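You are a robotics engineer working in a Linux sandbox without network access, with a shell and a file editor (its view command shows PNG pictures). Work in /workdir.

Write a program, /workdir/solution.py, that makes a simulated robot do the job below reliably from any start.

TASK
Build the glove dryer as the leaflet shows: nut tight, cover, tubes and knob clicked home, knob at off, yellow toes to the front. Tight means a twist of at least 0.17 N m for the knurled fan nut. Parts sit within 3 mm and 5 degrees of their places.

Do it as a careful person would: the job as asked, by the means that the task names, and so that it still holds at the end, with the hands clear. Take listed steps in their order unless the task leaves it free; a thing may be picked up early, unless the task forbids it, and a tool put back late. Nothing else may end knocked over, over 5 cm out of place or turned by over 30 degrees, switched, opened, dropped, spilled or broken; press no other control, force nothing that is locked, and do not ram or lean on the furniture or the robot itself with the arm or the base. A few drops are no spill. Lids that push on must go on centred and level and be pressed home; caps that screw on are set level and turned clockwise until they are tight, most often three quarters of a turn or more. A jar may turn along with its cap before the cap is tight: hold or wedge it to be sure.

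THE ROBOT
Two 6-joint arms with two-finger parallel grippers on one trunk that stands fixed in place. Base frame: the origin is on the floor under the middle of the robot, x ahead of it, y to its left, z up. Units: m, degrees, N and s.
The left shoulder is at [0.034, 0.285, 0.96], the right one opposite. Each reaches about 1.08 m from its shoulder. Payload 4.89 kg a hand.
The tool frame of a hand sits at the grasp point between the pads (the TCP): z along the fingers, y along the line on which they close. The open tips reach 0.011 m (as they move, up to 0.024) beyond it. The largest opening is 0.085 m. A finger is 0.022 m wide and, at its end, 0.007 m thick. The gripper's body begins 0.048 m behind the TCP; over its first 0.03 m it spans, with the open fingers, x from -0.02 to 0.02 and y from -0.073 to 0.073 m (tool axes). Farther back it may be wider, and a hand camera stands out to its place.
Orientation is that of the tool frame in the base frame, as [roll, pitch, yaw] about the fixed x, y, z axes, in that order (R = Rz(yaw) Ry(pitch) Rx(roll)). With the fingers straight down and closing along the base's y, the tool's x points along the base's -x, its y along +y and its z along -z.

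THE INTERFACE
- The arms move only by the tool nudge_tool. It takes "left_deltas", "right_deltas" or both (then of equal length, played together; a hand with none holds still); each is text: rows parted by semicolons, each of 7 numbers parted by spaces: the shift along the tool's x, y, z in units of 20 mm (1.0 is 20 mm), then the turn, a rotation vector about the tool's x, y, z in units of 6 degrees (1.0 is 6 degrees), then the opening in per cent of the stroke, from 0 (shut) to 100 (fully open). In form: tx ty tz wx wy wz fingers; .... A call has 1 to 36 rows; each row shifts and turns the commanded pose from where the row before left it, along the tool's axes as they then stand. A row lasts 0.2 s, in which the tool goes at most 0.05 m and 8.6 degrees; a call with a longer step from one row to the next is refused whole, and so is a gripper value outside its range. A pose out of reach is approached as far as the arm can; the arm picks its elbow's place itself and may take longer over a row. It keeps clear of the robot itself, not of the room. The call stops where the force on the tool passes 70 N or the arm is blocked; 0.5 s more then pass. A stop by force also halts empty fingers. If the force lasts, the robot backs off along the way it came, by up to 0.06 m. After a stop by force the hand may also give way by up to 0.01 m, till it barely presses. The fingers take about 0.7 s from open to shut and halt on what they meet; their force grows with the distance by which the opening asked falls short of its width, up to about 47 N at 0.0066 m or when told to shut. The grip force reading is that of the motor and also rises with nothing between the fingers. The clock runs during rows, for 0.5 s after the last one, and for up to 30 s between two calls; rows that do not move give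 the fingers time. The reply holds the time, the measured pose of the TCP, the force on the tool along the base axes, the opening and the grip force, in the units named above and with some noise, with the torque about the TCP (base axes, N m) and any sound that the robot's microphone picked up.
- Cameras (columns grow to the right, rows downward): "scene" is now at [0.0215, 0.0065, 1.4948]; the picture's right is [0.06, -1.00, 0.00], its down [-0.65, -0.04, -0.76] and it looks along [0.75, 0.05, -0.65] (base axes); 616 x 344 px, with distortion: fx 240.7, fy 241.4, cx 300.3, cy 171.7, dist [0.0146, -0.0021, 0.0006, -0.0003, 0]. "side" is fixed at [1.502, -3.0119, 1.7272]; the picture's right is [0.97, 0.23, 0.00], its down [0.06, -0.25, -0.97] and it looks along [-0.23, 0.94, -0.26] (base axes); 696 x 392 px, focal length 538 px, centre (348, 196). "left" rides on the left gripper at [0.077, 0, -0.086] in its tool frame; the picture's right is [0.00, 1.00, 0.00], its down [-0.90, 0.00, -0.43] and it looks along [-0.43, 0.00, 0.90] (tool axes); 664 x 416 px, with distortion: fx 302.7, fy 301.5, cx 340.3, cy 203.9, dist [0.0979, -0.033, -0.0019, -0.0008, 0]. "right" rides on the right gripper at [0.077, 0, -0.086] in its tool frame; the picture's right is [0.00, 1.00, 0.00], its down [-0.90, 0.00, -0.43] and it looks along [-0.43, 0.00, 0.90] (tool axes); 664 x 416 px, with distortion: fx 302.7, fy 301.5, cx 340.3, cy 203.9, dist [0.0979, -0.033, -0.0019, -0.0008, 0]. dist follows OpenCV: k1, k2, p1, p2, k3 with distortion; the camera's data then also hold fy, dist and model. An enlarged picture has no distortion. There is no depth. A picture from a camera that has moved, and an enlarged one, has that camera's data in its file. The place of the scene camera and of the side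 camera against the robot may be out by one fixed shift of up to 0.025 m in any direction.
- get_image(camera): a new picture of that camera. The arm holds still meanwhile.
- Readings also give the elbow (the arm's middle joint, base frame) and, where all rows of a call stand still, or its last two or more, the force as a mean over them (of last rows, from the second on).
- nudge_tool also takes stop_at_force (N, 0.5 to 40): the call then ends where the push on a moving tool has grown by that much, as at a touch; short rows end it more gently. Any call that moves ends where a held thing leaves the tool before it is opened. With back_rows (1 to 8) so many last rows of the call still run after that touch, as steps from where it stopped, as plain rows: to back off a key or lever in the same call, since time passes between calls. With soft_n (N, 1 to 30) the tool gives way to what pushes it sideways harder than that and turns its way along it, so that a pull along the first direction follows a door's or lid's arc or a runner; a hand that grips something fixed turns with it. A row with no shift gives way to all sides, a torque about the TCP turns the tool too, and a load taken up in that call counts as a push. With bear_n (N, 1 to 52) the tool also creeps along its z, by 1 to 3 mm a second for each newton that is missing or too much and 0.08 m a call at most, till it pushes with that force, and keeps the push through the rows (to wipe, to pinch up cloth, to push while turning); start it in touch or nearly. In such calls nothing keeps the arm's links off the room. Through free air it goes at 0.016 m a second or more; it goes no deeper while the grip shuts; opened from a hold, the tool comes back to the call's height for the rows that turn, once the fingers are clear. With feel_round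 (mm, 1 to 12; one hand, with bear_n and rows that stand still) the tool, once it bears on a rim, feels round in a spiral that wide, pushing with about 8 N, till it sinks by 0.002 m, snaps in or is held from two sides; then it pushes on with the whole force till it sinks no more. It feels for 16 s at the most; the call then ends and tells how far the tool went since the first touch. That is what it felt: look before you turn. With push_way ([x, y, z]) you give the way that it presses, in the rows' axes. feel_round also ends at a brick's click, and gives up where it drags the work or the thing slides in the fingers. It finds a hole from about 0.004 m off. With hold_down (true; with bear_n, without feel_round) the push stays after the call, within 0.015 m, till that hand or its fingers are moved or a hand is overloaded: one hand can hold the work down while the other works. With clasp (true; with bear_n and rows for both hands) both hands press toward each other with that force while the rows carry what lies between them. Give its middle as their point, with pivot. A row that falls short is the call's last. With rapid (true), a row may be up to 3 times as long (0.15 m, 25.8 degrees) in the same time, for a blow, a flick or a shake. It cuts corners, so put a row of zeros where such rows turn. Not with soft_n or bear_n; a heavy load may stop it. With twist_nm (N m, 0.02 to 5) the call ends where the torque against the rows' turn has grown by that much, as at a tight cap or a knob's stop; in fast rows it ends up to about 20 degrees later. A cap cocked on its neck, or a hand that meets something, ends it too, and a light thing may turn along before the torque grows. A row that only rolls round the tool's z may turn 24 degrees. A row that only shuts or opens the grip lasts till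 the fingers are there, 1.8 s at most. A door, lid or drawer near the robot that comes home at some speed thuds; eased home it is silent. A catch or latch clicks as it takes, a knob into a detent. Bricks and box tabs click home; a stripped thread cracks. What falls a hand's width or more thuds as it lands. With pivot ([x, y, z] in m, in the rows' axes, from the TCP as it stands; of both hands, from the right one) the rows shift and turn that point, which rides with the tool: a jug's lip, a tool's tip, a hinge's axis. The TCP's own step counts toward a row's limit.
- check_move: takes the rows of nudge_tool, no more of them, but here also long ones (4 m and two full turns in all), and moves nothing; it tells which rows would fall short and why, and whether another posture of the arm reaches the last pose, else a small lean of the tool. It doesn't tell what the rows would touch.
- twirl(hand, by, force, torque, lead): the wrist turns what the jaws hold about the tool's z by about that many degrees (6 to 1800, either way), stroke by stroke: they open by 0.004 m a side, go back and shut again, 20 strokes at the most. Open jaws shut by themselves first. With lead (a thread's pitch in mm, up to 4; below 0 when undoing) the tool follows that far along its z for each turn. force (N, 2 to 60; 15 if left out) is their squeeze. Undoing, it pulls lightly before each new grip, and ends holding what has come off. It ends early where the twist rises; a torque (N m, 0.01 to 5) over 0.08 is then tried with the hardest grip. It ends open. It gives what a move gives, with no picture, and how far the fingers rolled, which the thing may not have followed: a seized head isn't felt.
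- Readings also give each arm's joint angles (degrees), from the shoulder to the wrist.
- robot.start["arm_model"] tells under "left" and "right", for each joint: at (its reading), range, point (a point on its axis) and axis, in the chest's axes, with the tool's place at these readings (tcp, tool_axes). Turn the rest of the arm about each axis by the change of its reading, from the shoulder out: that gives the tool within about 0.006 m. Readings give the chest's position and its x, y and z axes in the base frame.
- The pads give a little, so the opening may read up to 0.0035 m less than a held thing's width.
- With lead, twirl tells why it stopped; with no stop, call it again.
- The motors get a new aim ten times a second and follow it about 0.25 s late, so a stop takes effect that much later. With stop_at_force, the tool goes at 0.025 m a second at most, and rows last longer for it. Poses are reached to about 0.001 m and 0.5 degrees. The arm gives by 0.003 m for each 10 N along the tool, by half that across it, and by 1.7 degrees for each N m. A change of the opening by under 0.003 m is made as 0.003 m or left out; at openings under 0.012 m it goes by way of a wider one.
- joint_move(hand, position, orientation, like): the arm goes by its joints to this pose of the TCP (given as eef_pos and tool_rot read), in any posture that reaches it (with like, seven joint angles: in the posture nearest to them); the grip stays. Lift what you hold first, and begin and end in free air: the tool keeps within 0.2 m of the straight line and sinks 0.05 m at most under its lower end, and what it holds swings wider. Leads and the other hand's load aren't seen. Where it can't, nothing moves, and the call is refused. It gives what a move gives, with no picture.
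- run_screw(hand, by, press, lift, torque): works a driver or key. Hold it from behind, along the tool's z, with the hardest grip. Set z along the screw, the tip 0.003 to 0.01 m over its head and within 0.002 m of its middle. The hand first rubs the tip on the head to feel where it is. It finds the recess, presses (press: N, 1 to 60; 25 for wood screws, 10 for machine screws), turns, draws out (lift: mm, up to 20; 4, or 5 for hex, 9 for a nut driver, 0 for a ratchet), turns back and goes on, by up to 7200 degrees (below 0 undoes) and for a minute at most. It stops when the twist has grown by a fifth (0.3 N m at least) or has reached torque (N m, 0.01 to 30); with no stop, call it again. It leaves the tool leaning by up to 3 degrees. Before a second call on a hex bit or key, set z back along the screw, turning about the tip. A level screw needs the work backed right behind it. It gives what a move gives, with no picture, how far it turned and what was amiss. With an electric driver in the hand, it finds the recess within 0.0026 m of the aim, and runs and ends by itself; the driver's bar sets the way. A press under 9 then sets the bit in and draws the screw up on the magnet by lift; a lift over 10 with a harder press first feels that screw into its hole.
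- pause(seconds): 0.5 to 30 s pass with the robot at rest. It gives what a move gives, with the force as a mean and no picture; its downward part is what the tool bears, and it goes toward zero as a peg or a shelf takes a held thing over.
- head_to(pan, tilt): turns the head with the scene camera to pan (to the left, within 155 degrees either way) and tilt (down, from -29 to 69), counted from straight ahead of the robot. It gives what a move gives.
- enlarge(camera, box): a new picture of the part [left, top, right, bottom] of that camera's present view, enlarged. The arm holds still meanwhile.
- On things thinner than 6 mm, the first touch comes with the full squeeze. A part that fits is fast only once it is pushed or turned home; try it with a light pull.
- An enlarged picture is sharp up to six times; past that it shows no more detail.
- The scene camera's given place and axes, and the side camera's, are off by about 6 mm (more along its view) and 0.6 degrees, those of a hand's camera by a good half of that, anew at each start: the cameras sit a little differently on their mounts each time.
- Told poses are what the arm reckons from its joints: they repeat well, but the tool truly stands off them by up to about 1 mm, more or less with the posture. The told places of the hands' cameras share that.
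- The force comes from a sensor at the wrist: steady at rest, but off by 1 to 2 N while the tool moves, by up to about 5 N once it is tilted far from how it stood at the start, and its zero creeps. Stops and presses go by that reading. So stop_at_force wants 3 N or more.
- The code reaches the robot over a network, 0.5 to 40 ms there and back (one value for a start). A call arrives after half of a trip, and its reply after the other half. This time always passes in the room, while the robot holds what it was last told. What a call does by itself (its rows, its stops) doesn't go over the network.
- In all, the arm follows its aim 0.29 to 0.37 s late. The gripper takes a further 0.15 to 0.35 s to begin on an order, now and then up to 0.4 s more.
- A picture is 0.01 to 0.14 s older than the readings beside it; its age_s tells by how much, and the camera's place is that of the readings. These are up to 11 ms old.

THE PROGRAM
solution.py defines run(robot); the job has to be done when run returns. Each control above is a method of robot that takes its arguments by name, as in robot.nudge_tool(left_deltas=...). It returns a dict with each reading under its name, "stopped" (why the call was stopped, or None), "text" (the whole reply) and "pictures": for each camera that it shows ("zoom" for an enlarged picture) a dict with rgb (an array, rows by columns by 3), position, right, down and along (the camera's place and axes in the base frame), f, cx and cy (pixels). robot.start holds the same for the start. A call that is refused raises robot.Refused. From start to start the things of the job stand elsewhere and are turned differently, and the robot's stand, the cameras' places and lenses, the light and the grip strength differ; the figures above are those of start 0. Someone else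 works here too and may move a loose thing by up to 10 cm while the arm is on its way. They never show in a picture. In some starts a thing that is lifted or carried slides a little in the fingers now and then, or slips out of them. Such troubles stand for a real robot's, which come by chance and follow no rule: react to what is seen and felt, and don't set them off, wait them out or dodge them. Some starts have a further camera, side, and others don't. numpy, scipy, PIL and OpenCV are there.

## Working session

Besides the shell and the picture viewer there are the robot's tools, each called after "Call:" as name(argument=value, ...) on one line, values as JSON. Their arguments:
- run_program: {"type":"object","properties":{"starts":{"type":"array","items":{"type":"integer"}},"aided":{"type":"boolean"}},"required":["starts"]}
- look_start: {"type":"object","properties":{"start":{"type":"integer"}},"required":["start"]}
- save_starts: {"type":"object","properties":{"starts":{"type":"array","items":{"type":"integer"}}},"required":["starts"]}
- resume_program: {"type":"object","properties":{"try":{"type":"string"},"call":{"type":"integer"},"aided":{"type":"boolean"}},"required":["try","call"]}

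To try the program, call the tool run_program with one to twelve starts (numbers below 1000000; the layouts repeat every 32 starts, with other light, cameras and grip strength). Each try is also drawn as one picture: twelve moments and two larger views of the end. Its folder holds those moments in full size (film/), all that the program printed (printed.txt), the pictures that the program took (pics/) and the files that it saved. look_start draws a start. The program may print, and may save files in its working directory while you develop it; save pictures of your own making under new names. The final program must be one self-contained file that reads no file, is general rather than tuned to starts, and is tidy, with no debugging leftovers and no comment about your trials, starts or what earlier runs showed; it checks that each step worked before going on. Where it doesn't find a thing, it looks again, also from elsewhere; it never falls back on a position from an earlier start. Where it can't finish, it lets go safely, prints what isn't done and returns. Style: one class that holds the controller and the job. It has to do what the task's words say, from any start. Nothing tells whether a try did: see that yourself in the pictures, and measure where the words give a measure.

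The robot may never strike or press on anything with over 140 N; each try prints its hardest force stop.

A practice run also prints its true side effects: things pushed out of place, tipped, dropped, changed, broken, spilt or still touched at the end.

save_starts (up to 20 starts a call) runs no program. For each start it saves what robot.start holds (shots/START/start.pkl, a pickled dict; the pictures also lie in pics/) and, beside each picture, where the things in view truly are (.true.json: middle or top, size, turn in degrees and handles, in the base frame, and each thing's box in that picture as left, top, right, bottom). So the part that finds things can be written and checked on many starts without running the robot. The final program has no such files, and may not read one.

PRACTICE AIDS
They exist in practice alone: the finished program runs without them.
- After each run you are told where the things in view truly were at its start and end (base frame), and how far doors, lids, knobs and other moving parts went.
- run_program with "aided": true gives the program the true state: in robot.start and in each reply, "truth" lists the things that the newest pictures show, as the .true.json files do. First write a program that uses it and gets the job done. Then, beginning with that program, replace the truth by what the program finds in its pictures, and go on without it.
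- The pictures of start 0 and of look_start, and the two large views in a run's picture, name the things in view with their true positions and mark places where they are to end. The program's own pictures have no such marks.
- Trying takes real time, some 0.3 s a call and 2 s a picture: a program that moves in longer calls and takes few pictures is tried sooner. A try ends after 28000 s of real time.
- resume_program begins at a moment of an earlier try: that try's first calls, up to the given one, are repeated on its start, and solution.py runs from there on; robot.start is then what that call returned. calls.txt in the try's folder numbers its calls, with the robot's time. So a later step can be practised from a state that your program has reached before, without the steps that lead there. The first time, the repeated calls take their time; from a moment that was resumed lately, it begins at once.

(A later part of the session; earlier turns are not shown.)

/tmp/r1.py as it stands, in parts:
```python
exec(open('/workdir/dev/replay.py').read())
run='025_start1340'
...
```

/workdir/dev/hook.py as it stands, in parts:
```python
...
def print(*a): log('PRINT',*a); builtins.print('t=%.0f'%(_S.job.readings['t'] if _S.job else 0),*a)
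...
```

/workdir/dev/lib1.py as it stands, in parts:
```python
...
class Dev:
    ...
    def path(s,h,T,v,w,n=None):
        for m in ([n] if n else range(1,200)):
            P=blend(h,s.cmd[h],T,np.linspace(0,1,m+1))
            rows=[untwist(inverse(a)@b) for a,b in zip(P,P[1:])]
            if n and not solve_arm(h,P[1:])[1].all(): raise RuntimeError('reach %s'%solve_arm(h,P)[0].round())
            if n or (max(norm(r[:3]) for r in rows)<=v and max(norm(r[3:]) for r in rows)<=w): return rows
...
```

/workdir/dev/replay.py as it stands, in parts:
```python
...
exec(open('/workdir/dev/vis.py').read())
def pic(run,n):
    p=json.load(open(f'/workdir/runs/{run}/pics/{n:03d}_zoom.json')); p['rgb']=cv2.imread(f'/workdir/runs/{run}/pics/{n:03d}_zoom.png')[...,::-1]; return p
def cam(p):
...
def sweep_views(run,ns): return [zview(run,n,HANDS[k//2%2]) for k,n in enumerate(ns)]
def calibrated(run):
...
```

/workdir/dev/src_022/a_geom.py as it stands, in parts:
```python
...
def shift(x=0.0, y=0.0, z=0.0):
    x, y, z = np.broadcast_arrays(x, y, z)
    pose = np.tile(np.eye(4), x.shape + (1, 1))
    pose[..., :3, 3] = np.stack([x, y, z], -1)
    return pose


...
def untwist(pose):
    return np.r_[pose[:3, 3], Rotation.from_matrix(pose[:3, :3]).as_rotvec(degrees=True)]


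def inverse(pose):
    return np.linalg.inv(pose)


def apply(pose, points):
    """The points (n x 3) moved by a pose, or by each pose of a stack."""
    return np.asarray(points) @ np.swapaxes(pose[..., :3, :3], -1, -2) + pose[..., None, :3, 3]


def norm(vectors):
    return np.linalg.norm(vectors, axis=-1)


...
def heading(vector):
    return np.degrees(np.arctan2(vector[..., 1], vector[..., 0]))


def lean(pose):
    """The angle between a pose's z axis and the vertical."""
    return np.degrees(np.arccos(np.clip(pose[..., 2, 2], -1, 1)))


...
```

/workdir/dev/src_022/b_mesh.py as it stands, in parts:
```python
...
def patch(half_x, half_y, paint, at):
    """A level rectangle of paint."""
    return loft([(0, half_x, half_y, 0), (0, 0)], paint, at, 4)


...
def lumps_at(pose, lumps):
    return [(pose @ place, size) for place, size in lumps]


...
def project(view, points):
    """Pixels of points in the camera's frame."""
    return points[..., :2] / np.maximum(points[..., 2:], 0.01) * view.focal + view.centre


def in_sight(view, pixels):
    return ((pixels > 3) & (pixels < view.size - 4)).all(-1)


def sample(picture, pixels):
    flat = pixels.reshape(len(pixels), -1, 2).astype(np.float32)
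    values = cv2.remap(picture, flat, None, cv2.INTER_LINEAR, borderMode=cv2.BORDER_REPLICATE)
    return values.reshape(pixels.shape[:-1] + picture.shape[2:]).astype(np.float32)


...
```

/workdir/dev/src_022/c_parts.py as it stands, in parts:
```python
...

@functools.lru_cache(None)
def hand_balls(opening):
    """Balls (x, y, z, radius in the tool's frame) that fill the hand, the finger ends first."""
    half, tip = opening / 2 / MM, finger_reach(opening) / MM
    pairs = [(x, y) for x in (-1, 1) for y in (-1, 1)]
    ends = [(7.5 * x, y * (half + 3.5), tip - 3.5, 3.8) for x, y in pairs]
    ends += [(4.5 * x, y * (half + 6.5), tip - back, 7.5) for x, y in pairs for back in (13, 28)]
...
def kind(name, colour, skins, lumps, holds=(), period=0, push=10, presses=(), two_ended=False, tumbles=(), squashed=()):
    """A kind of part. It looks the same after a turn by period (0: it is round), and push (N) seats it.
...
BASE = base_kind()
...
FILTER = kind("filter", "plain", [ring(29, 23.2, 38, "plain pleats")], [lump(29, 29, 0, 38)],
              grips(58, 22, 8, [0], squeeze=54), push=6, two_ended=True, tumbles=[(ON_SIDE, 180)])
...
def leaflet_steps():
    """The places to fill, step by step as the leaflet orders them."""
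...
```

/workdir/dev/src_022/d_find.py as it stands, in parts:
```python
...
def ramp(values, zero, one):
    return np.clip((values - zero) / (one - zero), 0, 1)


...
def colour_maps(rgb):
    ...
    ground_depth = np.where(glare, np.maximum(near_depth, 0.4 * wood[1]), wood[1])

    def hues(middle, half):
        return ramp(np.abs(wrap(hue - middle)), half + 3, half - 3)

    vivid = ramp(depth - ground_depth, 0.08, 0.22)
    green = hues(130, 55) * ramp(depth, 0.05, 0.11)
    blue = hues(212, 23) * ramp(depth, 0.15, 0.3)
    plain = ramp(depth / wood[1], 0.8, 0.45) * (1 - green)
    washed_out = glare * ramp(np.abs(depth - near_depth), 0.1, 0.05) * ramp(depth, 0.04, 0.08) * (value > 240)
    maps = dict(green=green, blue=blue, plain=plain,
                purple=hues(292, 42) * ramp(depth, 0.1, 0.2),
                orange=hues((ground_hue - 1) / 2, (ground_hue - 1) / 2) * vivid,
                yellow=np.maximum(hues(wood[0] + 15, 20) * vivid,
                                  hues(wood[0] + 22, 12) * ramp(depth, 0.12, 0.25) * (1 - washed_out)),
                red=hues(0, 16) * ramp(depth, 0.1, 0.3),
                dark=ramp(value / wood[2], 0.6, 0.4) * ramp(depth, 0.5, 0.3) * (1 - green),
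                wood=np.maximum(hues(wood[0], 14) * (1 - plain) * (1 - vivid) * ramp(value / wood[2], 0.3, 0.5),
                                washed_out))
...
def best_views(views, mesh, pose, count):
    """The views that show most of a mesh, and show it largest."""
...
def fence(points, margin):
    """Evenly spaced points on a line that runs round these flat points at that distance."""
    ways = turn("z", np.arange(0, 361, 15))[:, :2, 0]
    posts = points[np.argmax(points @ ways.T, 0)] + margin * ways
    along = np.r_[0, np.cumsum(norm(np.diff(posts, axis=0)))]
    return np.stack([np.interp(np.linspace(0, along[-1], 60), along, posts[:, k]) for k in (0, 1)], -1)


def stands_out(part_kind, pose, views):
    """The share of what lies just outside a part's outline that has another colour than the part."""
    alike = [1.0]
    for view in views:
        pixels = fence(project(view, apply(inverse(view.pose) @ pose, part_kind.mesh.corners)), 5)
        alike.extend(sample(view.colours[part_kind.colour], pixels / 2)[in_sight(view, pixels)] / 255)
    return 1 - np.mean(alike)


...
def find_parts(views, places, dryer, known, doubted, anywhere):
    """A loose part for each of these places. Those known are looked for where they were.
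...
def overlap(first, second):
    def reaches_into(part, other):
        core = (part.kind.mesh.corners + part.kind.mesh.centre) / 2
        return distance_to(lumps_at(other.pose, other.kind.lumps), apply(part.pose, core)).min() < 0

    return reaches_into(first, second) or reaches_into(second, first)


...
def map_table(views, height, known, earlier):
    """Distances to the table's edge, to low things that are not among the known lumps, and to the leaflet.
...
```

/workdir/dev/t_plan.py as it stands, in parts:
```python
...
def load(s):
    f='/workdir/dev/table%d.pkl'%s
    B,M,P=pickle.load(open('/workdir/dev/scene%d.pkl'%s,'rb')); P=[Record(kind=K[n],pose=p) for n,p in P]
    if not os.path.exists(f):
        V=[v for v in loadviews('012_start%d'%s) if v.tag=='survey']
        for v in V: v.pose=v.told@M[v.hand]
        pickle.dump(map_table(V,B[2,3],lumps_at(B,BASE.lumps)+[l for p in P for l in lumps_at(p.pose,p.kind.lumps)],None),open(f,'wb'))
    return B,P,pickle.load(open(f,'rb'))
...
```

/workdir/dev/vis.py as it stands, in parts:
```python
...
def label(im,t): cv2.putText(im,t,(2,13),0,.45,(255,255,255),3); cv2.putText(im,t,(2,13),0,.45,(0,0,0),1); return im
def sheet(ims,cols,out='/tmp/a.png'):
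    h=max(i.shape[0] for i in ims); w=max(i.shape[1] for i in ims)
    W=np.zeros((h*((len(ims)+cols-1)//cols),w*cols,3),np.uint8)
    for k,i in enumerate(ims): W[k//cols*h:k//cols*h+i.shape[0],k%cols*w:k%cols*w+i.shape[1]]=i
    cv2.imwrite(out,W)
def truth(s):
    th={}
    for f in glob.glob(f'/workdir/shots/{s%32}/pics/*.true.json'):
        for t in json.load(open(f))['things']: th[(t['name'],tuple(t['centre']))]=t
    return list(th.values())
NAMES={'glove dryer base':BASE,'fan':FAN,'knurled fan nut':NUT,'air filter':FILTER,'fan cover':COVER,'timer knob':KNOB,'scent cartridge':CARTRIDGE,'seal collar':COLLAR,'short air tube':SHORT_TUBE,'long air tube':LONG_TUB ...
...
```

```bash
cd /workdir && python3 - <<'EOF'
s=open('dev/replay.py').read()
s=s.replace("""def pic(run,n):
    p=json.load(open(f'/workdir/runs/{run}/pics/{n:03d}_zoom.json')); p['rgb']=cv2.imread(f'/workdir/runs/{run}/pics/{n:03d}_zoom.png')[...,::-1]; return p""",
"""@functools.lru_cache(None)
def files(run):
    fs=sorted(glob.glob(f'/workdir/runs/{run}/pics/*_zoom.png'),key=lambda f:int(os.path.basename(f).split('_')[0]))
    return dict(zip([int(l.split()[0]) for l in open(f'/workdir/runs/{run}/calls.txt') if 'enlarge' in l],fs))
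def pic(run,n):
    f=files(run)[n]; p=json.load(open(f[:-3]+'json')); p['rgb']=cv2.imread(f)[...,::-1]; return p""")
open('dev/replay.py','w').write(s)
EOF
python3 /tmp/r1.py
```

```text
24 [2, 64, 104, 186, 226, 266, 308, 348, 388, 430, 470, 510, 552, 592, 632, 674, 714, 754, 796, 836, 876, 918, 958, 998] [ 0.8557 -0.1919  0.7389] [array([-1.2,  2.1,  4.7,  0.1,  0.3, -0. ]), array([ 2.9, -0.6, -8.1,  0.1, -0.5,  0.1])]
[ 0.68   -0.296   0.7389] 1.0
[0.748  0.42   0.7389] 0.7
[ 0.708  -0.7     0.7389] 0.95
[ 1.036  -0.004   0.7389] 0.43333333333333335
[1.04   0.132  0.7389] 0.4666666666666667
[ 0.764  -0.7     0.7389] 0.7333333333333333
[ 0.932  -0.7     0.7389] 0.4166666666666667
[ 0.864  -0.416   0.7389] 1.0
[1.04   0.204  0.7389] 0.5
[0.864  0.156  0.7389] 0.8166666666666667
[ 1.028  -0.144   0.7389] 0.4166666666666667
[ 0.76   -0.652   0.7389] 0.9166666666666666
[ 0.776  -0.604   0.7389] 0.75
[0.876  0.132  0.7389] 0.8166666666666667
[1.036  0.088  0.7389] 0.48333333333333334
[1.036  0.044  0.7389] 0.4666666666666667
[ 0.884  -0.684   0.7389] 0.11666666666666667
[ 1.028  -0.096   0.7389] 0.2833333333333333
[ 0.812  -0.7     0.7389] 0.5166666666666667
[ 1.028  -0.068   0.7389] 0.43333333333333335
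[0.96   0.044  0.7389] 1.0
[ 0.712  -0.652   0.7389] 0.9
[ 0.928  -0.652   0.7389] 0.6666666666666666
[1.032  0.024  0.7389] 0.5
[ 0.86   -0.7     0.7389] 0.38333333333333336
[0.844  0.004  0.7389] 0.9833333333333333
[ 0.924  -0.608   0.7389] 0.6666666666666666
[ 1.124  -0.096   0.7389] 0.0
[ 1.28   -0.296   0.7389] 1.0
[ 0.756  -0.56    0.7389] 0.75
true start [0.7485 0.4209 0.7389] 0.1330019275910066
ground 0.7833333333333333 [0.1 0.2 0.2 0.2 0.2 0.2 0.3 0.1 0.3 0.3 0.2 0.1 0.2 0.2 0.2 0.2 0.4 0.2 0.2 0.2 0.2 0.2 0.2 0.3 0.4 0.4 0.2 0.2 0.3 0.3 0.3 0.3 0.4 0.3 0.5 0.5 0.5 0.5 0.5 0.5 0.5 0.5
 0.5 0.5 0.5 0.5 0.5 0.6 0.6 0.5 0.6 0.5 0.2 0.3 0.3 0.3 0.2 0.2 0.2 0.1]
0.5495117392355946 0.99916816 405 0.3696863877321718
```

View /tmp/a.png

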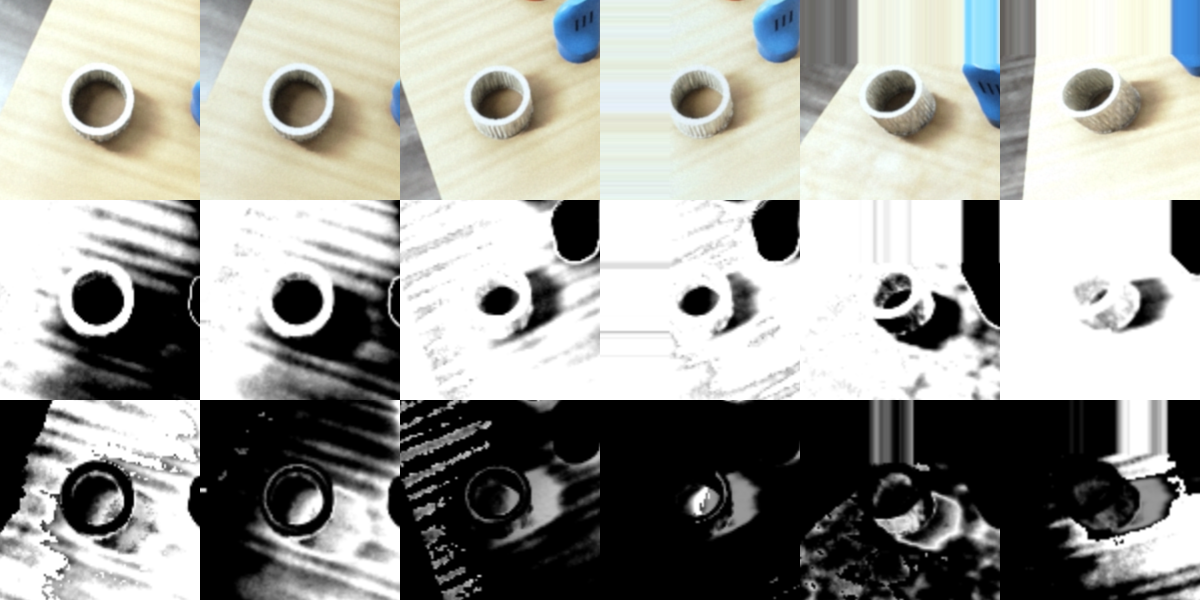

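```bash
cd /workdir && nproc; ls runs | cut -d_ -f1 | uniq -c | tr '\n' ' '; ls shots | tr '\n' ' '; cat > dev/b_cal.py <<'EOF'
# cache the calibration of every stored try
exec(open('/workdir/dev/replay.py').read())
os.makedirs('/workdir/dev/bench',exist_ok=True)
k,n=map(int,sys.argv[1:3])
runs=[r for r in sorted(os.listdir('/workdir/runs')) if r[:3].isdigit() and int(r[:3])>=14 and os.path.exists(f'/workdir/runs/{r}/pics/002_zoom.png')]
for run in runs[k::n]:
    f=f'/workdir/dev/bench/{run}.cal'
    if os.path.exists(f): continue
    try:
        t=time.time(); S,V,B,M=calibrated(run)
        pickle.dump((S,B,M),open(f,'wb')); print(run,len(S),B[:3,3],[(untwist(m)*[1e3,1e3,1e3,1,1,1]).round(1) for m in M.values()],'%.0f s'%(time.time()-t),flush=True)
    except Exception as e: print(run,'ERR',repr(e),flush=True)
EOF
```

```text
2
      1 003       1 004       1 005       1 006       1 007       4 008       1 009       4 010       4 011      10 012       2 013       6 014       1 015       6 016      10 017      10 018      10 019      10 020      10 021      10 022       2 023      10 024      10 025 0 1 10 11 12 13 14 15 16 17 18 19 2 20 21 22 23 24 25 26 27 28 29 3 30 31 4 5 6 7 8 9 
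```

```bash
cd /workdir && (timeout 560 python3 dev/b_cal.py 0 2 > /tmp/c0.txt & timeout 560 python3 dev/b_cal.py 1 2 > /tmp/c1.txt; wait); cat /tmp/c0.txt /tmp/c1.txt | sort | cut -c1-170 | awk 'NR%4==0 || /ERR/'; ls dev/bench | wc -l
```

```text
014_start142 1 [ 0.928  -0.1419  0.7393] [array([ 0.6,  2.5,  0.5, -0.2, -0. ,  0.2]), array([ 5.2,  0.3, -0.3, -0.4, -0.2,  0.3])] 5 s
016_start131 9 [ 0.8703 -0.1758  0.7395] [array([-2. , -1.9, -3.2,  0.3,  0.3,  0. ]), array([-1.4, -0.8, -1.5,  0.2, -0.2, -0. ])] 5 s
016_start157 9 [ 0.9368 -0.2098  0.7395] [array([-1.8,  1.8,  6.5,  0.2, -0.1,  0.1]), array([ 2.1, -2. ,  4.4,  0.3,  0.2, -0.2])] 6 s
017_start145 7 [ 0.8842 -0.1851  0.7398] [array([ 2.6,  1.1, -3.4,  0.6,  0.1, -0.3]), array([-2.1, -0.2, -2. , -0.1, -0. , -0. ])] 5 s
017_start154 7 [ 0.8684 -0.0695  0.7391] [array([-0.2,  3.9, -0. ,  0.4, -0.2, -0.2]), array([-1.6,  0.5,  1.7,  0.3,  0.2,  0.1])] 5 s
018_start139 7 [ 0.8533 -0.2074  0.7385] [array([ 1.4,  3. ,  0.5,  0.3, -0. , -0.4]), array([0.9, 1.8, 4.6, 0.4, 0.2, 0.3])] 5 s
018_start144 3 [ 0.8987 -0.1633  0.7393] [array([-4.8,  1.4,  0.1,  0.2, -0.2, -0. ]), array([-3. ,  1.1, -8.9,  0.6, -0. , -0. ])] 5 s
018_start154 5 [ 0.8685 -0.0696  0.7389] [array([-0.1,  3.8,  0. ,  0.3, -0.2, -0.2]), array([-1.4,  0.7,  1.5,  0.3,  0.2,  0.1])] 5 s
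019_start177 3 [ 0.8835 -0.1858  0.7393] [array([-0.7,  2.4, -3.8,  0. , -0. , -0.2]), array([ 0.7,  2.5,  1.6,  0.2,  0.1, -1.1])] 4 s
019_start187 3 [ 0.897  -0.0845  0.7403] [array([-1.7,  1. , -0.7,  0. , -0.1,  0.2]), array([-4.3,  3.1, -5.4,  0.1,  0.3,  0.2])] 5 s
020_start193 3 [ 0.8899 -0.0768  0.7385] [array([ 1.3,  1.8,  6. ,  0. , -0.1,  0.1]), array([-2.6,  0.6,  4.4,  0.1,  0. ,  0.1])] 4 s
020_start198 4 [ 0.8861 -0.1764  0.7386] [array([ 0.1,  2.3, -8.8,  0.4, -0.5,  0.1]), array([ 1.3, -0.7, -3.3,  0. , -0.8, -0. ])] 5 s
020_start221 2 [ 0.9368 -0.2107  0.7399] [array([-2.2, -0.3,  5.1,  0.2,  0.1,  0.1]), array([-1.7,  0.8, -3.4, -0.3,  0.3, -0.2])] 5 s
021_start173 4 [ 0.8869 -0.1526  0.7389] [array([ 0.1,  2.6,  2.3,  0.1, -0.4, -0.1]), array([-2.7, -1.3,  0.8, -0.1, -0.3,  0.4])] 4 s
021_start206 3 [ 0.9265 -0.1428  0.7396] [array([ 3.7,  0.4, -1.9,  0.4, -0.2,  0.3]), array([-0.6,  1.4,  1.3, -0.1,  0.3, -0. ])] 5 s
022_start1287 6 [ 0.872  -0.1727  0.7393] [array([ 2.4,  2.1, -1. ,  0.2, -0.3,  0. ]), array([ 1.4, -0.7, -7.1, -0.2, -0.2, -0.4])] 5 s
022_start1299 9 [ 0.888  -0.1867  0.7402] [array([ 0.7,  2.6,  4.9, -0.1, -0.2,  0.2]), array([-3. ,  2. ,  0.3, -0.2,  0.2, -0.2])] 5 s
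022_start1309 3 [ 0.9366 -0.2107  0.7394] [array([-1.1,  1.2, -0.3,  0.4,  0.1, -0.1]), array([ 0.8,  3.4,  7. ,  0.2, -0.3,  0. ])] 6 s
024_start1317 3 [ 0.892  -0.1581  0.7389] [array([ 0.1, -1. , -7.2, -0.3,  0.1,  0.2]), array([-1.5,  2. , -0.7,  0.1,  0.3,  0.1])] 6 s
024_start1327 3 [ 0.8796 -0.1783  0.739 ] [array([ 1.1,  4.5, -1.8,  0.3,  0.1,  0. ]), array([-3.9,  2. ,  2.2,  0.2,  0.2,  0.2])] 5 s
024_start1337 3 [ 0.9179 -0.1848  0.7395] [array([ 2.3,  0.2,  3.3, -0.1,  0. ,  0.1]), array([ 3. , -0.7, -4. ,  0. , -0. ,  0.1])] 5 s
025_start1344 4 [ 0.8817 -0.1874  0.7392] [array([ 3. ,  2.8, -0.8,  0. , -0.5, -0.2]), array([-2.3, -3. ,  3.9,  0.1,  0.1, -0. ])] 6 s
025_start1363 3 [ 0.8879 -0.1875  0.7392] [array([ 3.8, -1.2,  6.6,  0.2, -0.1, -0.1]), array([ 1. , -4.6,  5. ,  0.1,  0.1, -0.1])] 5 s
94
```

```bash
cd /workdir && cat > dev/b_find.py <<'EOF'
# b_find.py TAG k n [patch.py] : find_parts on the first sweep of every stored try
exec(open('/workdir/dev/replay.py').read())
tag=sys.argv[1]; k,n=map(int,sys.argv[2:4])
for f in sys.argv[4:]: exec(open(f).read())
seen={}
for f in sorted(glob.glob('/workdir/dev/bench/*.cal')): seen[int(f.split('start')[1][:-4])]=f
_ex,_so=examine,stands_out; C=[]; last=[0]
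def stands_out(*a):
    last[0]=_so(*a); return last[0]
def examine(part,views,dryer,trust=1.0):
    r=_ex(part,views,dryer,trust); r.trust=trust; r.so=last[0]; C.append(r); return r
only=[int(x) for x in os.environ.get('ONLY','').split()]
for s,f in [x for x in sorted(seen.items()) if not only or x[0] in only][k::n]:
    out=f'/workdir/dev/bench/{s}.{tag}'
    if os.path.exists(out): continue
    run=os.path.basename(f)[:-4]; S,B,M=pickle.load(open(f,'rb')); V=sweep_views(run,S[0]); t=time.process_time(); C.clear()
    for v in V: v.pose=v.told@M[v.hand]
    dryer=Record(pose=B,mesh=BASE.mesh,lumps=lumps_at(B,BASE.lumps)); places=[p for st in leaflet_steps() for p in st]
    P=find_parts(V,places,dryer,[],[],False)
    T=map_table(V,B[2,3],dryer.lumps+[l for p in P for l in lumps_at(p.pose,p.kind.lumps)],None)
    rec=lambda p:dict(kind=p.kind.name,pose=p.pose,c=apply(p.pose,[p.kind.mesh.centre])[0],score=p.score,trust=p.trust,so=p.so,found=any(p is q for q in P),free=not any(overlap(p,q) for q in P))
    pickle.dump(dict(run=run,c=[rec(p) for p in C if p.score>.03 or any(p is q for q in P)],n=len(C),t=time.process_time()-t,edge=T.edge.astype(np.float16),leaflet=T.leaflet.astype(np.float16),clutter=T.clutter.astype(np.float16)),open(out,'wb'))
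EOF
cat > dev/b_sum.py <<'EOF'
exec(open('/workdir/dev/vis.py').read())
import collections
for tag in sys.argv[1:]:
    fs=sorted(glob.glob(f'/workdir/dev/bench/*.{tag}'),key=lambda f:int(os.path.basename(f).split('.')[0])); G=collections.defaultdict(list); F=collections.defaultdict(list); miss=[]; wrong=[]; tt=[]
    for f in fs:
        s=int(os.path.basename(f).split('.')[0]); d=pickle.load(open(f,'rb')); tr=truth(s); tt.append(d['t'])
        for t in tr:
            kd=NAMES[t['name']]
            if kd is BASE: continue
            m=[c for c in d['c'] if c['kind']==kd.name and norm((c['c']-t['centre'])[:2])<.012]
            ok=[c for c in m if c['found']]; b=max(ok or m,key=lambda c:c['score'],default=None)
            if not ok: miss.append('%d %s %s'%(s,kd.name,'sc %.2f tr %.2f so %.2f'%(b['score'],b['trust'],b['so']) if b else 'no cand'))
            else: G[kd.name].append((b['score'],s,b['trust'],b['so']))
        for c in d['c']:
            right=any(NAMES[t['name']].name==c['kind'] and norm((c['c']-t['centre'])[:2])<.012 for t in tr)
            if c['found'] and not right:
                if 'tube' in c['kind'] and c['score']>.3: G[c['kind']].append((c['score'],s,c['trust'],c['so']))
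                else: wrong.append('%d %s %.2f (%.2f %.2f)'%(s,c['kind'],c['score'],*c['c'][:2]))
            if c['free'] and not right: F[c['kind']].append((c['score'],s,*c['c'][:2]))
        nf=sum(c['found'] for c in d['c'])
        if nf<18: miss.append('%d only %d'%(s,nf))
    print('=====',tag,len(fs),'cpu %.1f'%np.mean(tt)); print('MISS',miss); print('WRONG',wrong)
    for k in G:
        print('%-12s med %.2f low:'%(k,np.median([g[0] for g in G[k]])),' '.join('%.2f[%d t%.1f s%.2f]'%g for g in sorted(G[k])[:4]),'| false:',' '.join('%.2f[%d %.2f %.2f]'%g for g in sorted(F[k])[::-1][:3]))
EOF
(python3 dev/b_find.py old 0 2 & python3 dev/b_find.py old 1 2; wait); python3 dev/b_sum.py old
```

```text
Still running in the background as job /tmp/bash_jobs.1000/1f39b8eaeff5 (pid 11317).
```

```bash
cat /tmp/bash_jobs.1000/1f39b8eaeff5/stdout /tmp/bash_jobs.1000/1f39b8eaeff5/stderr | cut -c1-1500; cd /workdir
```

```text
===== old 85 cpu 16.3
MISS ['142 boot nozzle no cand', '142 only 17', '185 long tube sc 0.25 tr 1.00 so 0.57', '185 only 17', '1337 long tube sc 0.21 tr 1.00 so 0.53', '1337 only 17', '1340 filter sc 0.13 tr 1.00 so 0.37', '1340 long tube no cand', '1340 only 16']
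WRONG ['188 collar 0.40 (1.10 0.33)', '220 collar 0.35 (1.10 0.33)', '1336 long tube 0.25 (0.98 -0.40)', '1340 collar 0.38 (1.10 0.33)']
fan          med 0.79 low: 0.52[149 t1.0 s0.82] 0.54[190 t1.0 s1.00] 0.54[144 t1.0 s0.73] 0.58[145 t1.0 s0.84] | false: 0.18[180 1.14 0.01] 0.18[206 1.19 -0.07] 0.17[142 1.19 -0.07]
filter       med 0.67 low: 0.26[144 t1.0 s0.55] 0.35[173 t1.0 s0.61] 0.42[151 t1.0 s0.61] 0.42[141 t1.0 s0.74] | false: 0.29[194 1.12 -0.59] 0.26[162 1.20 -0.57] 0.26[162 1.12 -0.59]
cartridge    med 0.59 low: 0.37[170 t1.0 s1.00] 0.45[154 t1.0 s1.00] 0.46[173 t1.0 s1.00] 0.46[197 t1.0 s1.00] | false: 
collar       med 0.63 low: 0.33[145 t1.0 s0.75] 0.35[145 t1.0 s0.72] 0.35[145 t1.0 s0.80] 0.36[180 t1.0 s0.63] | false: 0.15[141 0.93 -0.53] 0.15[1324 0.93 -0.53] 0.15[144 0.93 -0.54]
boot nozzle  med 0.68 low: 0.42[180 t1.0 s0.98] 0.45[1340 t1.0 s0.91] 0.46[145 t1.0 s0.99] 0.49[206 t1.0 s0.99] | false: 0.19[142 0.85 0.44] 0.10[190 1.20 0.02]
glove nozzle med 0.63 low: 0.44[149 t1.0 s1.00] 0.45[190 t1.0 s1.00] 0.49[157 t1.0 s1.00] 0.52[144 t1.0 s1.00] | false: 0.23[194 1.11 0.66] 0.20[162 1.11 0.66] 0.20[1346 1.11 0.66]
fan nut      med 0.65 low: 0.54[169 t1.0 s1.00] 0.54[1340 t1.0 s0.99] 0.56[145 t1.0 s0.99] 0.57[190 t1.0 s0.99] | false: 0.30[144 0.75 -0.68] 0.29[144 0.75 -0.53] 0.27[155 1.16 -0.34]
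cover        med 0.57 low: 0.46[145 t1.0 s0.97] 0.48[138 t1.0 s0.87] 0.48[149 t1.0 s0.99] 0.51[170 t1.0 s0.88] | false: 0.11[170 1.13 0.15] 0.11[190 1.12 0.14] 0.11[170 1.13 -0.01]
knob         med 0.59 low: 0.30[144 t1.0 s0.74] 0.45[197 t1.0 s1.00] 0.46[149 t1.0 s0.99] 0.47[145 t1.0 s0.99] | false: 0.22[146 0.86 -0.64] 0.22[1361 0.88 -0.67] 0.22[155 0.87 -0.58]
long tube    med 0.55 low: 0.32[1303 t1.0 s0.76] 0.33[151 t1.0 s0.67] 0.34[184 t1.0 s0.99] 0.36[170 t1.0 s0.97] | false: 0.35[1324 1.18 -0.08] 0.33[137 1.17 -0.06] 0.31[142 1.21 -0.07]
short tube   med 0.57 low: 0.36[145 t1.0 s0.86] 0.39[1306 t1.0 s0.74] 0.40[1344 t1.0 s0.73] 0.41[1302 t1.0 s0.99] | false: 0.30[151 1.12 -0.00] 0.29[1367 1.12 -0.00] 0.28[1302 1.14 -0.01]
```

```bash
cd /workdir && cat > dev/b_show.py <<'EOF'
# b_show.py "start:kind ..." [patch] : pictures, plain and wood maps round true parts
exec(open('/workdir/dev/replay.py').read())
for f in sys.argv[2:]: exec(open(f).read())
seen={int(f.split('start')[1][:-4]):f for f in sorted(glob.glob('/workdir/dev/bench/*.cal'))}
ims=[]; W=int(os.environ.get('W',140))
for a in sys.argv[1].split():
    s,name=a.split(':'); s=int(s); f=seen[s]; run=os.path.basename(f)[:-4]; S,B,M=pickle.load(open(f,'rb')); V=sweep_views(run,S[0])
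    for v in V: v.pose=v.told@M[v.hand]
    if ',' in name: c=np.array([*map(float,name.split(',')),.76])
    else: c=np.array(max([t for t in truth(s) if name in t['name']],key=lambda t:t['centre'][1])['centre'])
    bv=best_views(V,FILTER.mesh,shift(*c[:2],B[2,3]),6)[::2]
    def cut(im,v):
        p=project(v,apply(inverse(v.pose),[c]))[0]/2; return np.ascontiguousarray(cv2.getRectSubPix(im,(W,W),(float(p[0]),float(p[1])))[::-1,::-1])
    ims+=[label(cut(np.ascontiguousarray(v.pyramid[2][...,::-1]),v),a[:12]) for v in bv]
    for paint in os.environ.get('P','plain wood').split(): ims+=[cv2.cvtColor(cut(v.colours[paint],v),8) for v in bv]
sheet(ims,9)
EOF
python3 dev/b_show.py "1340:long 144:filter 144:knob 185:long 1337:long 173:filter 142:boot 151:long"
```

```text
(no output)
```

View /tmp/a.png

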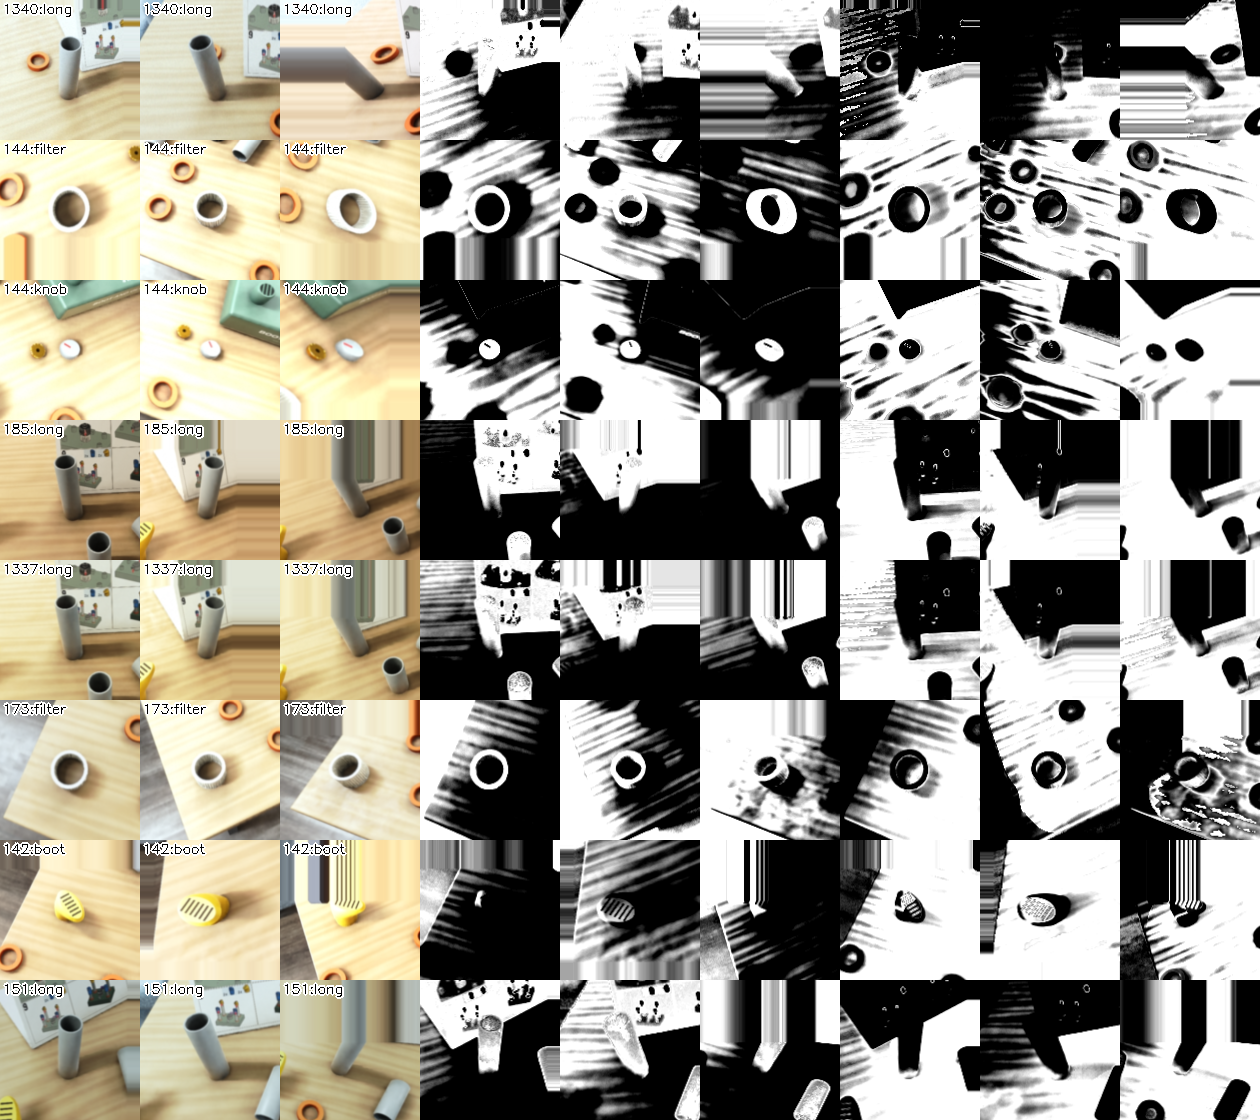

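```bash
cd /workdir && cat > /tmp/patchlib.py <<'EOF'
def patch(*pairs):
    s=open('/workdir/src/d_find.py').read()
    for a,b in pairs:
        assert s.count(a)==1,a
        s=s.replace(a,b)
    exec(compile(s,'d_find_patched','exec'),globals())
PALE=("""    plain = ramp(depth / wood[1], 0.8, 0.45) * (1 - green)
""","""    pale_ground = (glare * ramp(near_depth, 0.05, 0.08) * ramp(depth / (near_depth + 0.01), 0.4, 0.65)
                   * ramp(value / (near_value + 1), 0.85, 0.93))
    plain = ramp(depth / wood[1], 0.8, 0.45) * (1 - green)
""")
PALE2=("plain=plain,","plain=plain * (1 - pale_ground),")
SHADE=("""        pixels = fence(project(view, apply(inverse(view.pose) @ pose, part_kind.mesh.corners)), 5)
        alike.extend(sample(view.colours[part_kind.colour], pixels / 2)[in_sight(view, pixels)] / 255)
""","""        corners = project(view, apply(inverse(view.pose) @ pose, part_kind.mesh.corners))
        pixels = fence(corners, 5)
        outside, inside = (sample(view.pyramid[2], line / 2).max(-1) + 10 for line in (pixels, fence(corners, -4)))
        suits = sample(view.colours[part_kind.colour], pixels / 2) / 255 * ramp(outside / inside, 1.45, 1.2)
        alike.extend(suits[in_sight(view, pixels)])
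""")
EOF
(cat /tmp/patchlib.py; echo "patch(PALE,PALE2)") > /tmp/p1.py; (cat /tmp/patchlib.py; echo "patch(PALE,PALE2,SHADE)") > /tmp/p2.py
grep -n -A8 "^def sample" src/*.py
python3 dev/b_show.py "1340:long 1340:filter 144:filter 144:knob 185:long 1337:long 173:filter 151:long" /tmp/p1.py
```

```text
src/b_mesh.py:130:def sample(picture, pixels):
src/b_mesh.py-131-    flat = pixels.reshape(len(pixels), -1, 2).astype(np.float32)
src/b_mesh.py-132-    values = cv2.remap(picture, flat, None, cv2.INTER_LINEAR, borderMode=cv2.BORDER_REPLICATE)
src/b_mesh.py-133-    return values.reshape(pixels.shape[:-1] + picture.shape[2:]).astype(np.float32)
src/b_mesh.py-134-
src/b_mesh.py-135-
src/b_mesh.py-136-def outline(mesh, pose, view, count, screens):
src/b_mesh.py-137-    """Points on the edges of a mesh that show in a view, with their normals in the picture."""
src/b_mesh.py-138-    front = facing(mesh, pose)
```

View /tmp/a.png

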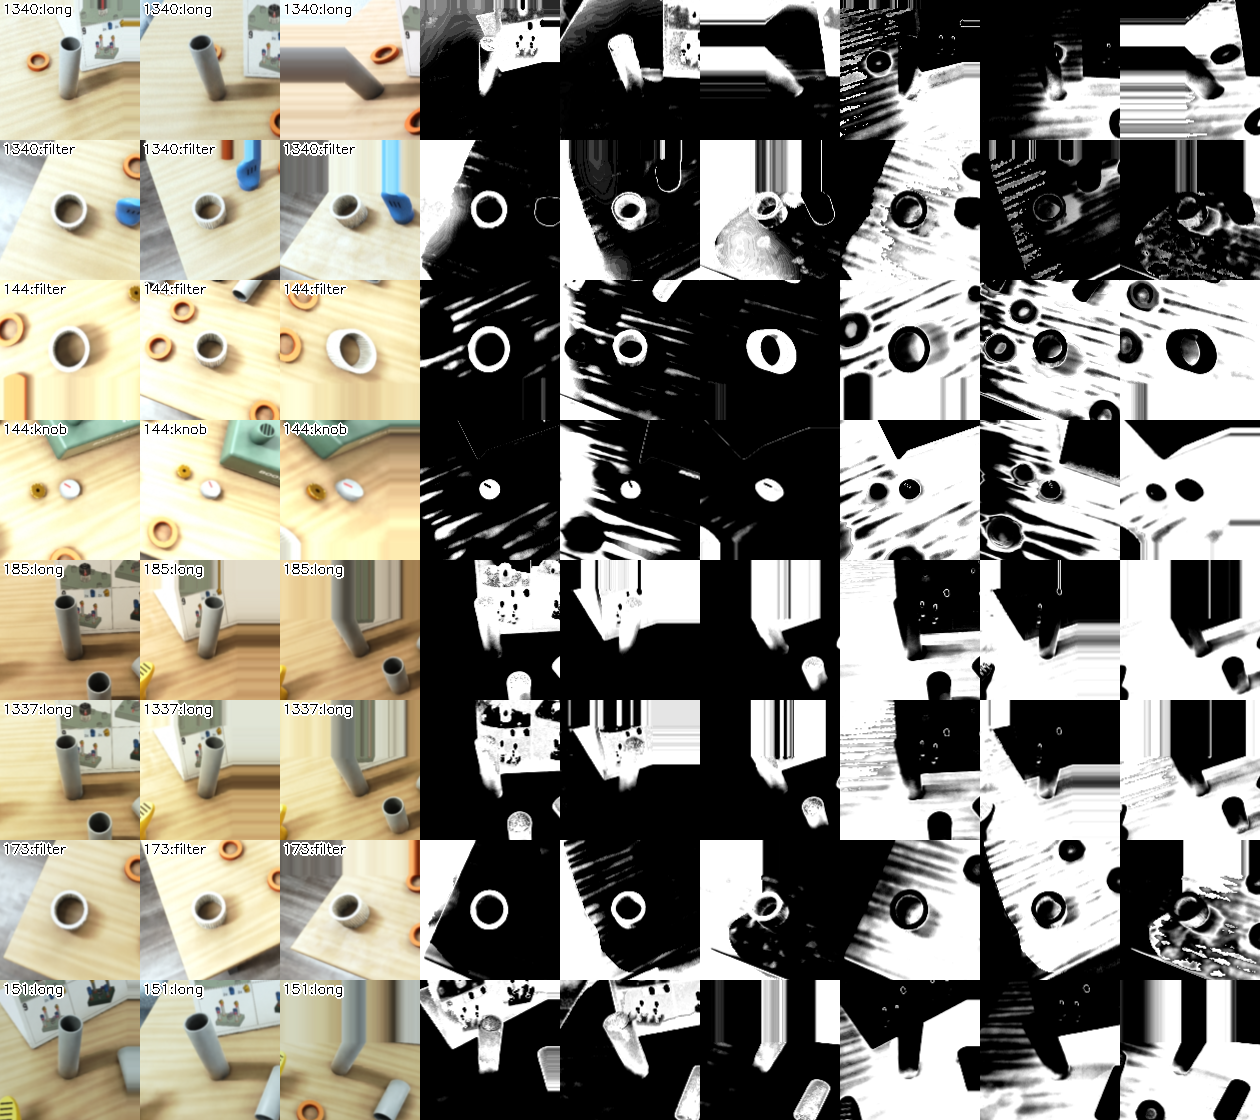

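```bash
cd /workdir && export ONLY="1340 144 173 185 1337 142 151 145 1303 184 170 141 1324 137 194 162 1367 1302 155 146 1361 1306 1344" && (python3 dev/b_find.py p1 0 1 /tmp/p1.py & python3 dev/b_find.py p2 0 1 /tmp/p2.py; wait); python3 dev/b_sum.py p1 p2 | cut -c1-400
```

```text
===== p1 23 cpu 15.1
MISS ['142 boot nozzle no cand', '142 only 17', '1337 long tube sc 0.24 tr 1.00 so 0.58', '1337 only 17']
WRONG ['1340 collar 0.38 (1.10 0.33)']
fan          med 0.79 low: 0.62[145 t1.0 s0.95] 0.71[144 t1.0 s0.96] 0.73[151 t1.0 s0.99] 0.74[170 t1.0 s1.00] | false: 0.18[144 0.78 -0.55] 0.17[1324 1.17 -0.12] 0.17[142 1.19 -0.07]
filter       med 0.68 low: 0.39[1340 t1.0 s0.72] 0.39[144 t1.0 s0.74] 0.54[141 t1.0 s0.92] 0.60[173 t1.0 s0.90] | false: 0.29[194 1.12 -0.59] 0.26[162 1.20 -0.57] 0.26[162 1.12 -0.59]
cartridge    med 0.59 low: 0.37[170 t1.0 s1.00] 0.46[173 t1.0 s1.00] 0.47[145 t1.0 s1.00] 0.48[1361 t1.0 s1.00] | false: 
collar       med 0.61 low: 0.33[145 t1.0 s0.75] 0.35[145 t1.0 s0.72] 0.35[145 t1.0 s0.80] 0.40[144 t1.0 s0.81] | false: 0.15[141 0.93 -0.53] 0.15[1324 0.93 -0.53] 0.15[144 0.93 -0.54]
boot nozzle  med 0.66 low: 0.45[1340 t1.0 s0.91] 0.46[145 t1.0 s0.99] 0.53[144 t1.0 s0.95] 0.54[1306 t1.0 s0.97] | false: 0.19[142 0.85 0.44]
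glove nozzle med 0.61 low: 0.52[144 t1.0 s1.00] 0.54[151 t1.0 s1.00] 0.54[144 t1.0 s1.00] 0.55[1302 t1.0 s1.00] | false: 0.23[194 1.11 0.66] 0.20[162 1.11 0.66] 0.15[162 1.22 -0.55]
fan nut      med 0.63 low: 0.54[1340 t1.0 s0.99] 0.56[145 t1.0 s0.99] 0.57[1303 t1.0 s0.99] 0.58[155 t1.0 s0.96] | false: 0.30[144 0.75 -0.68] 0.29[144 0.75 -0.53] 0.27[155 1.16 -0.34]
cover        med 0.55 low: 0.46[145 t1.0 s0.97] 0.51[170 t1.0 s0.88] 0.51[155 t1.0 s0.98] 0.51[151 t1.0 s0.98] | false: 0.11[170 1.13 0.15] 0.11[170 1.13 -0.01] 0.08[137 1.12 0.10]
knob         med 0.59 low: 0.44[144 t1.0 s0.95] 0.46[145 t1.0 s1.00] 0.48[155 t1.0 s1.00] 0.52[1302 t1.0 s1.00] | false: 0.18[184 0.86 -0.64] 0.16[184 0.88 -0.68] 0.13[1340 0.78 -0.71]
long tube    med 0.53 low: 0.31[185 t1.0 s0.66] 0.33[184 t1.0 s1.00] 0.34[1340 t1.0 s0.83] 0.35[170 t1.0 s0.98] | false: 0.35[1324 1.18 -0.08] 0.33[137 1.17 -0.06] 0.31[142 1.21 -0.07]
short tube   med 0.55 low: 0.36[145 t1.0 s0.95] 0.41[1302 t1.0 s0.99] 0.42[170 t0.9 s1.00] 0.42[1344 t1.0 s0.76] | false: 0.29[1340 1.03 -0.13] 0.26[142 1.23 -0.06] 0.24[184 1.13 -0.04]
===== p2 23 cpu 15.3
MISS ['142 boot nozzle no cand', '142 only 17']
WRONG ['1340 collar 0.38 (1.10 0.33)']
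fan          med 0.79 low: 0.62[145 t1.0 s0.95] 0.71[144 t1.0 s0.97] 0.73[151 t1.0 s0.99] 0.74[170 t1.0 s1.00] | false: 0.18[144 0.78 -0.55] 0.17[1324 1.17 -0.12] 0.17[142 1.19 -0.07]
filter       med 0.68 low: 0.40[144 t1.0 s0.75] 0.43[1340 t1.0 s0.78] 0.54[141 t1.0 s0.92] 0.60[173 t1.0 s0.90] | false: 0.30[194 1.12 -0.59] 0.28[162 1.20 -0.57] 0.28[162 1.12 -0.59]
cartridge    med 0.59 low: 0.37[170 t1.0 s1.00] 0.46[173 t1.0 s1.00] 0.47[145 t1.0 s1.00] 0.48[1361 t1.0 s1.00] | false: 
collar       med 0.61 low: 0.34[145 t1.0 s0.75] 0.35[145 t1.0 s0.80] 0.36[145 t1.0 s0.74] 0.40[144 t1.0 s0.81] | false: 0.17[1324 0.93 -0.53] 0.17[141 0.93 -0.53] 0.16[144 0.93 -0.54]
boot nozzle  med 0.66 low: 0.45[1340 t1.0 s0.91] 0.46[145 t1.0 s0.99] 0.53[144 t1.0 s0.96] 0.54[1306 t1.0 s0.97] | false: 0.19[142 0.85 0.44]
glove nozzle med 0.61 low: 0.52[144 t1.0 s1.00] 0.54[151 t1.0 s1.00] 0.54[144 t1.0 s1.00] 0.55[1302 t1.0 s1.00] | false: 0.23[194 1.11 0.66] 0.20[162 1.11 0.66] 0.15[162 1.22 -0.55]
fan nut      med 0.63 low: 0.54[1340 t1.0 s0.99] 0.56[145 t1.0 s0.99] 0.57[1303 t1.0 s0.99] 0.58[155 t1.0 s0.96] | false: 0.34[144 0.75 -0.68] 0.30[144 0.75 -0.53] 0.28[155 1.16 -0.34]
cover        med 0.55 low: 0.46[145 t1.0 s0.99] 0.51[155 t1.0 s1.00] 0.51[151 t1.0 s0.98] 0.52[170 t1.0 s0.93] | false: 0.11[170 1.13 -0.01] 0.11[170 1.13 0.15] 0.08[137 1.12 0.10]
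knob         med 0.59 low: 0.44[144 t1.0 s0.95] 0.46[145 t1.0 s1.00] 0.48[155 t1.0 s1.00] 0.52[1302 t1.0 s1.00] | false: 0.18[184 0.86 -0.64] 0.17[184 0.88 -0.68] 0.14[1340 0.78 -0.71]
long tube    med 0.52 low: 0.33[184 t1.0 s1.00] 0.35[170 t1.0 s0.99] 0.38[1340 t1.0 s0.96] 0.39[1303 t1.0 s0.92] | false: 0.38[1324 1.18 -0.08] 0.37[137 1.17 -0.06] 0.31[142 1.21 -0.07]
short tube   med 0.55 low: 0.36[145 t1.0 s0.99] 0.41[1302 t1.0 s1.00] 0.42[170 t0.9 s1.00] 0.44[1302 t1.0 s0.99] | false: 0.31[1340 1.03 -0.13] 0.28[142 1.23 -0.06] 0.26[184 1.13 -0.04]
```

```bash
cd /workdir && grep -h -o -E "trying again, as .*|stopped, as [a-z ]*" runs/02[0-5]*/printed.txt | sed -E 's/(the|no) (fan nut|fan|filter|cover|knob|cartridge|collar|short tube|long tube|glove nozzle|boot nozzle)/\1 X/' | sort | uniq -c | sort -rn; grep -l "can be brought" runs/02[0-5]*/printed.txt; python3 - <<'EOF'
exec(open('/workdir/dev/vis.py').read())
print([ (t['centre'],t.get('yaw')) for t in truth(142) if 'boot' in t['name']])
d=pickle.load(open('/workdir/dev/bench/142.p2','rb')); print([(c['c'].round(3),round(c['score'],2),round(heading(c['pose'][:3,0])),c['so']) for c in d['c'] if 'boot' in c['kind']])
for s in (184,170,1303):
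    d=pickle.load(open(f'/workdir/dev/bench/{s}.p2','rb')); print(s,[(c['c'].round(3),round(c['score'],2),round(lean(c['pose']))) for c in d['c'] if 'long' in c['kind'] and c['found']])
EOF
grep -h "boot" runs/016_start142/log.txt | head -8 | cut -c1-150; P="yellow wood" python3 dev/b_show.py "142:boot 1324:1.18,-0.08 1340:1.03,-0.13 184:long 170:long" /tmp/p2.py
```

```text
     36 trying again, as the X slipped out of the fingers
     22 trying again, as no X is in sight
     11 trying again, as the X is not where it was seen
      7 trying again, as the X sits awkwardly in the fingers
      6 trying again, as no X can be brought to its place
      3 trying again, as the fingers did not close on the X as they should
      3 stopped, as 
      2 trying again, as the base is not where it was
      2 stopped, as too many tries have failed
      1 trying again, as the fingers met something at the X
      1 trying again, as the arm met something
      1 trying again, as the arm does not get to where it is sent
      1 trying again, as the X lies otherwise than it seemed
      1 trying again, as the X is upside down
runs/023_start1303/printed.txt
[([0.861, 0.448, 0.77], -39.0), ([0.897, -0.405, 0.77], -2.0)]
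[(array([ 0.896, -0.405,  0.769]), np.float64(0.83), -2, np.float64(0.9716943875545316)), (array([0.85 , 0.439, 0.769]), np.float64(0.19), -69, np.float64(0.8482296170454028))]
184 [(array([ 0.978, -0.404,  0.81 ]), np.float64(0.33), 0), (array([1.001, 0.265, 0.757]), np.float64(0.63), 90)]
170 [(array([ 1.064, -0.295,  0.81 ]), np.float64(0.43), 0), (array([0.938, 0.313, 0.81 ]), np.float64(0.35), 0)]
1303 [(array([0.956, 0.314, 0.81 ]), np.float64(0.39), 0), (array([ 0.92 , -0.409,  0.758]), np.float64(0.63), 90)]
     [boot nozzle <0.8962 -0.3905 0.7391 l0 h-2>] 0.82 est-true [-1.2 -0.5 -0.9] yaw 0.3
     [boot nozzle <0.8696 0.4606 0.7391 l0 h-38>] 0.54 est-true [-0.7  0.8 -0.9] yaw 0.6
     [boot nozzle <0.8963 -0.3904 0.7391 l0 h-2>] 0.79 est-true [-1.1 -0.4 -0.9] yaw 0.4
     [boot nozzle <0.8699 0.4602 0.7391 l0 h-38>] 0.59 est-true [-0.4  0.4 -0.9] yaw 0.7
     [boot nozzle <0.8959 -0.3903 0.7391 l0 h-2>] 0.78 est-true [-1.5 -0.3 -0.9] yaw 0.5
     [boot nozzle <0.8692 0.4604 0.7391 l0 h-39>] 0.55 est-true [-1.2  0.7 -0.9] yaw 0.1
next_move([4]) = MOVE(boot nozzle right <0.8959 -0.3903 0.7391 l0 h-2> tool<0.8960 -0.3880 0.7871 l170 h-92> w43 -> <0.8756 -0.0451 0.9321 l0 h87> too
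pick(MOVE(boot nozzle right <0.8959 -0.3903 0.7391 l0 h-2> tool<0.8960 -0.3880 0.7871 l170 h-92> w43 -> <0.8756 -0.0451 0.9321 l0 h87> tool<0.8734 -0.
```

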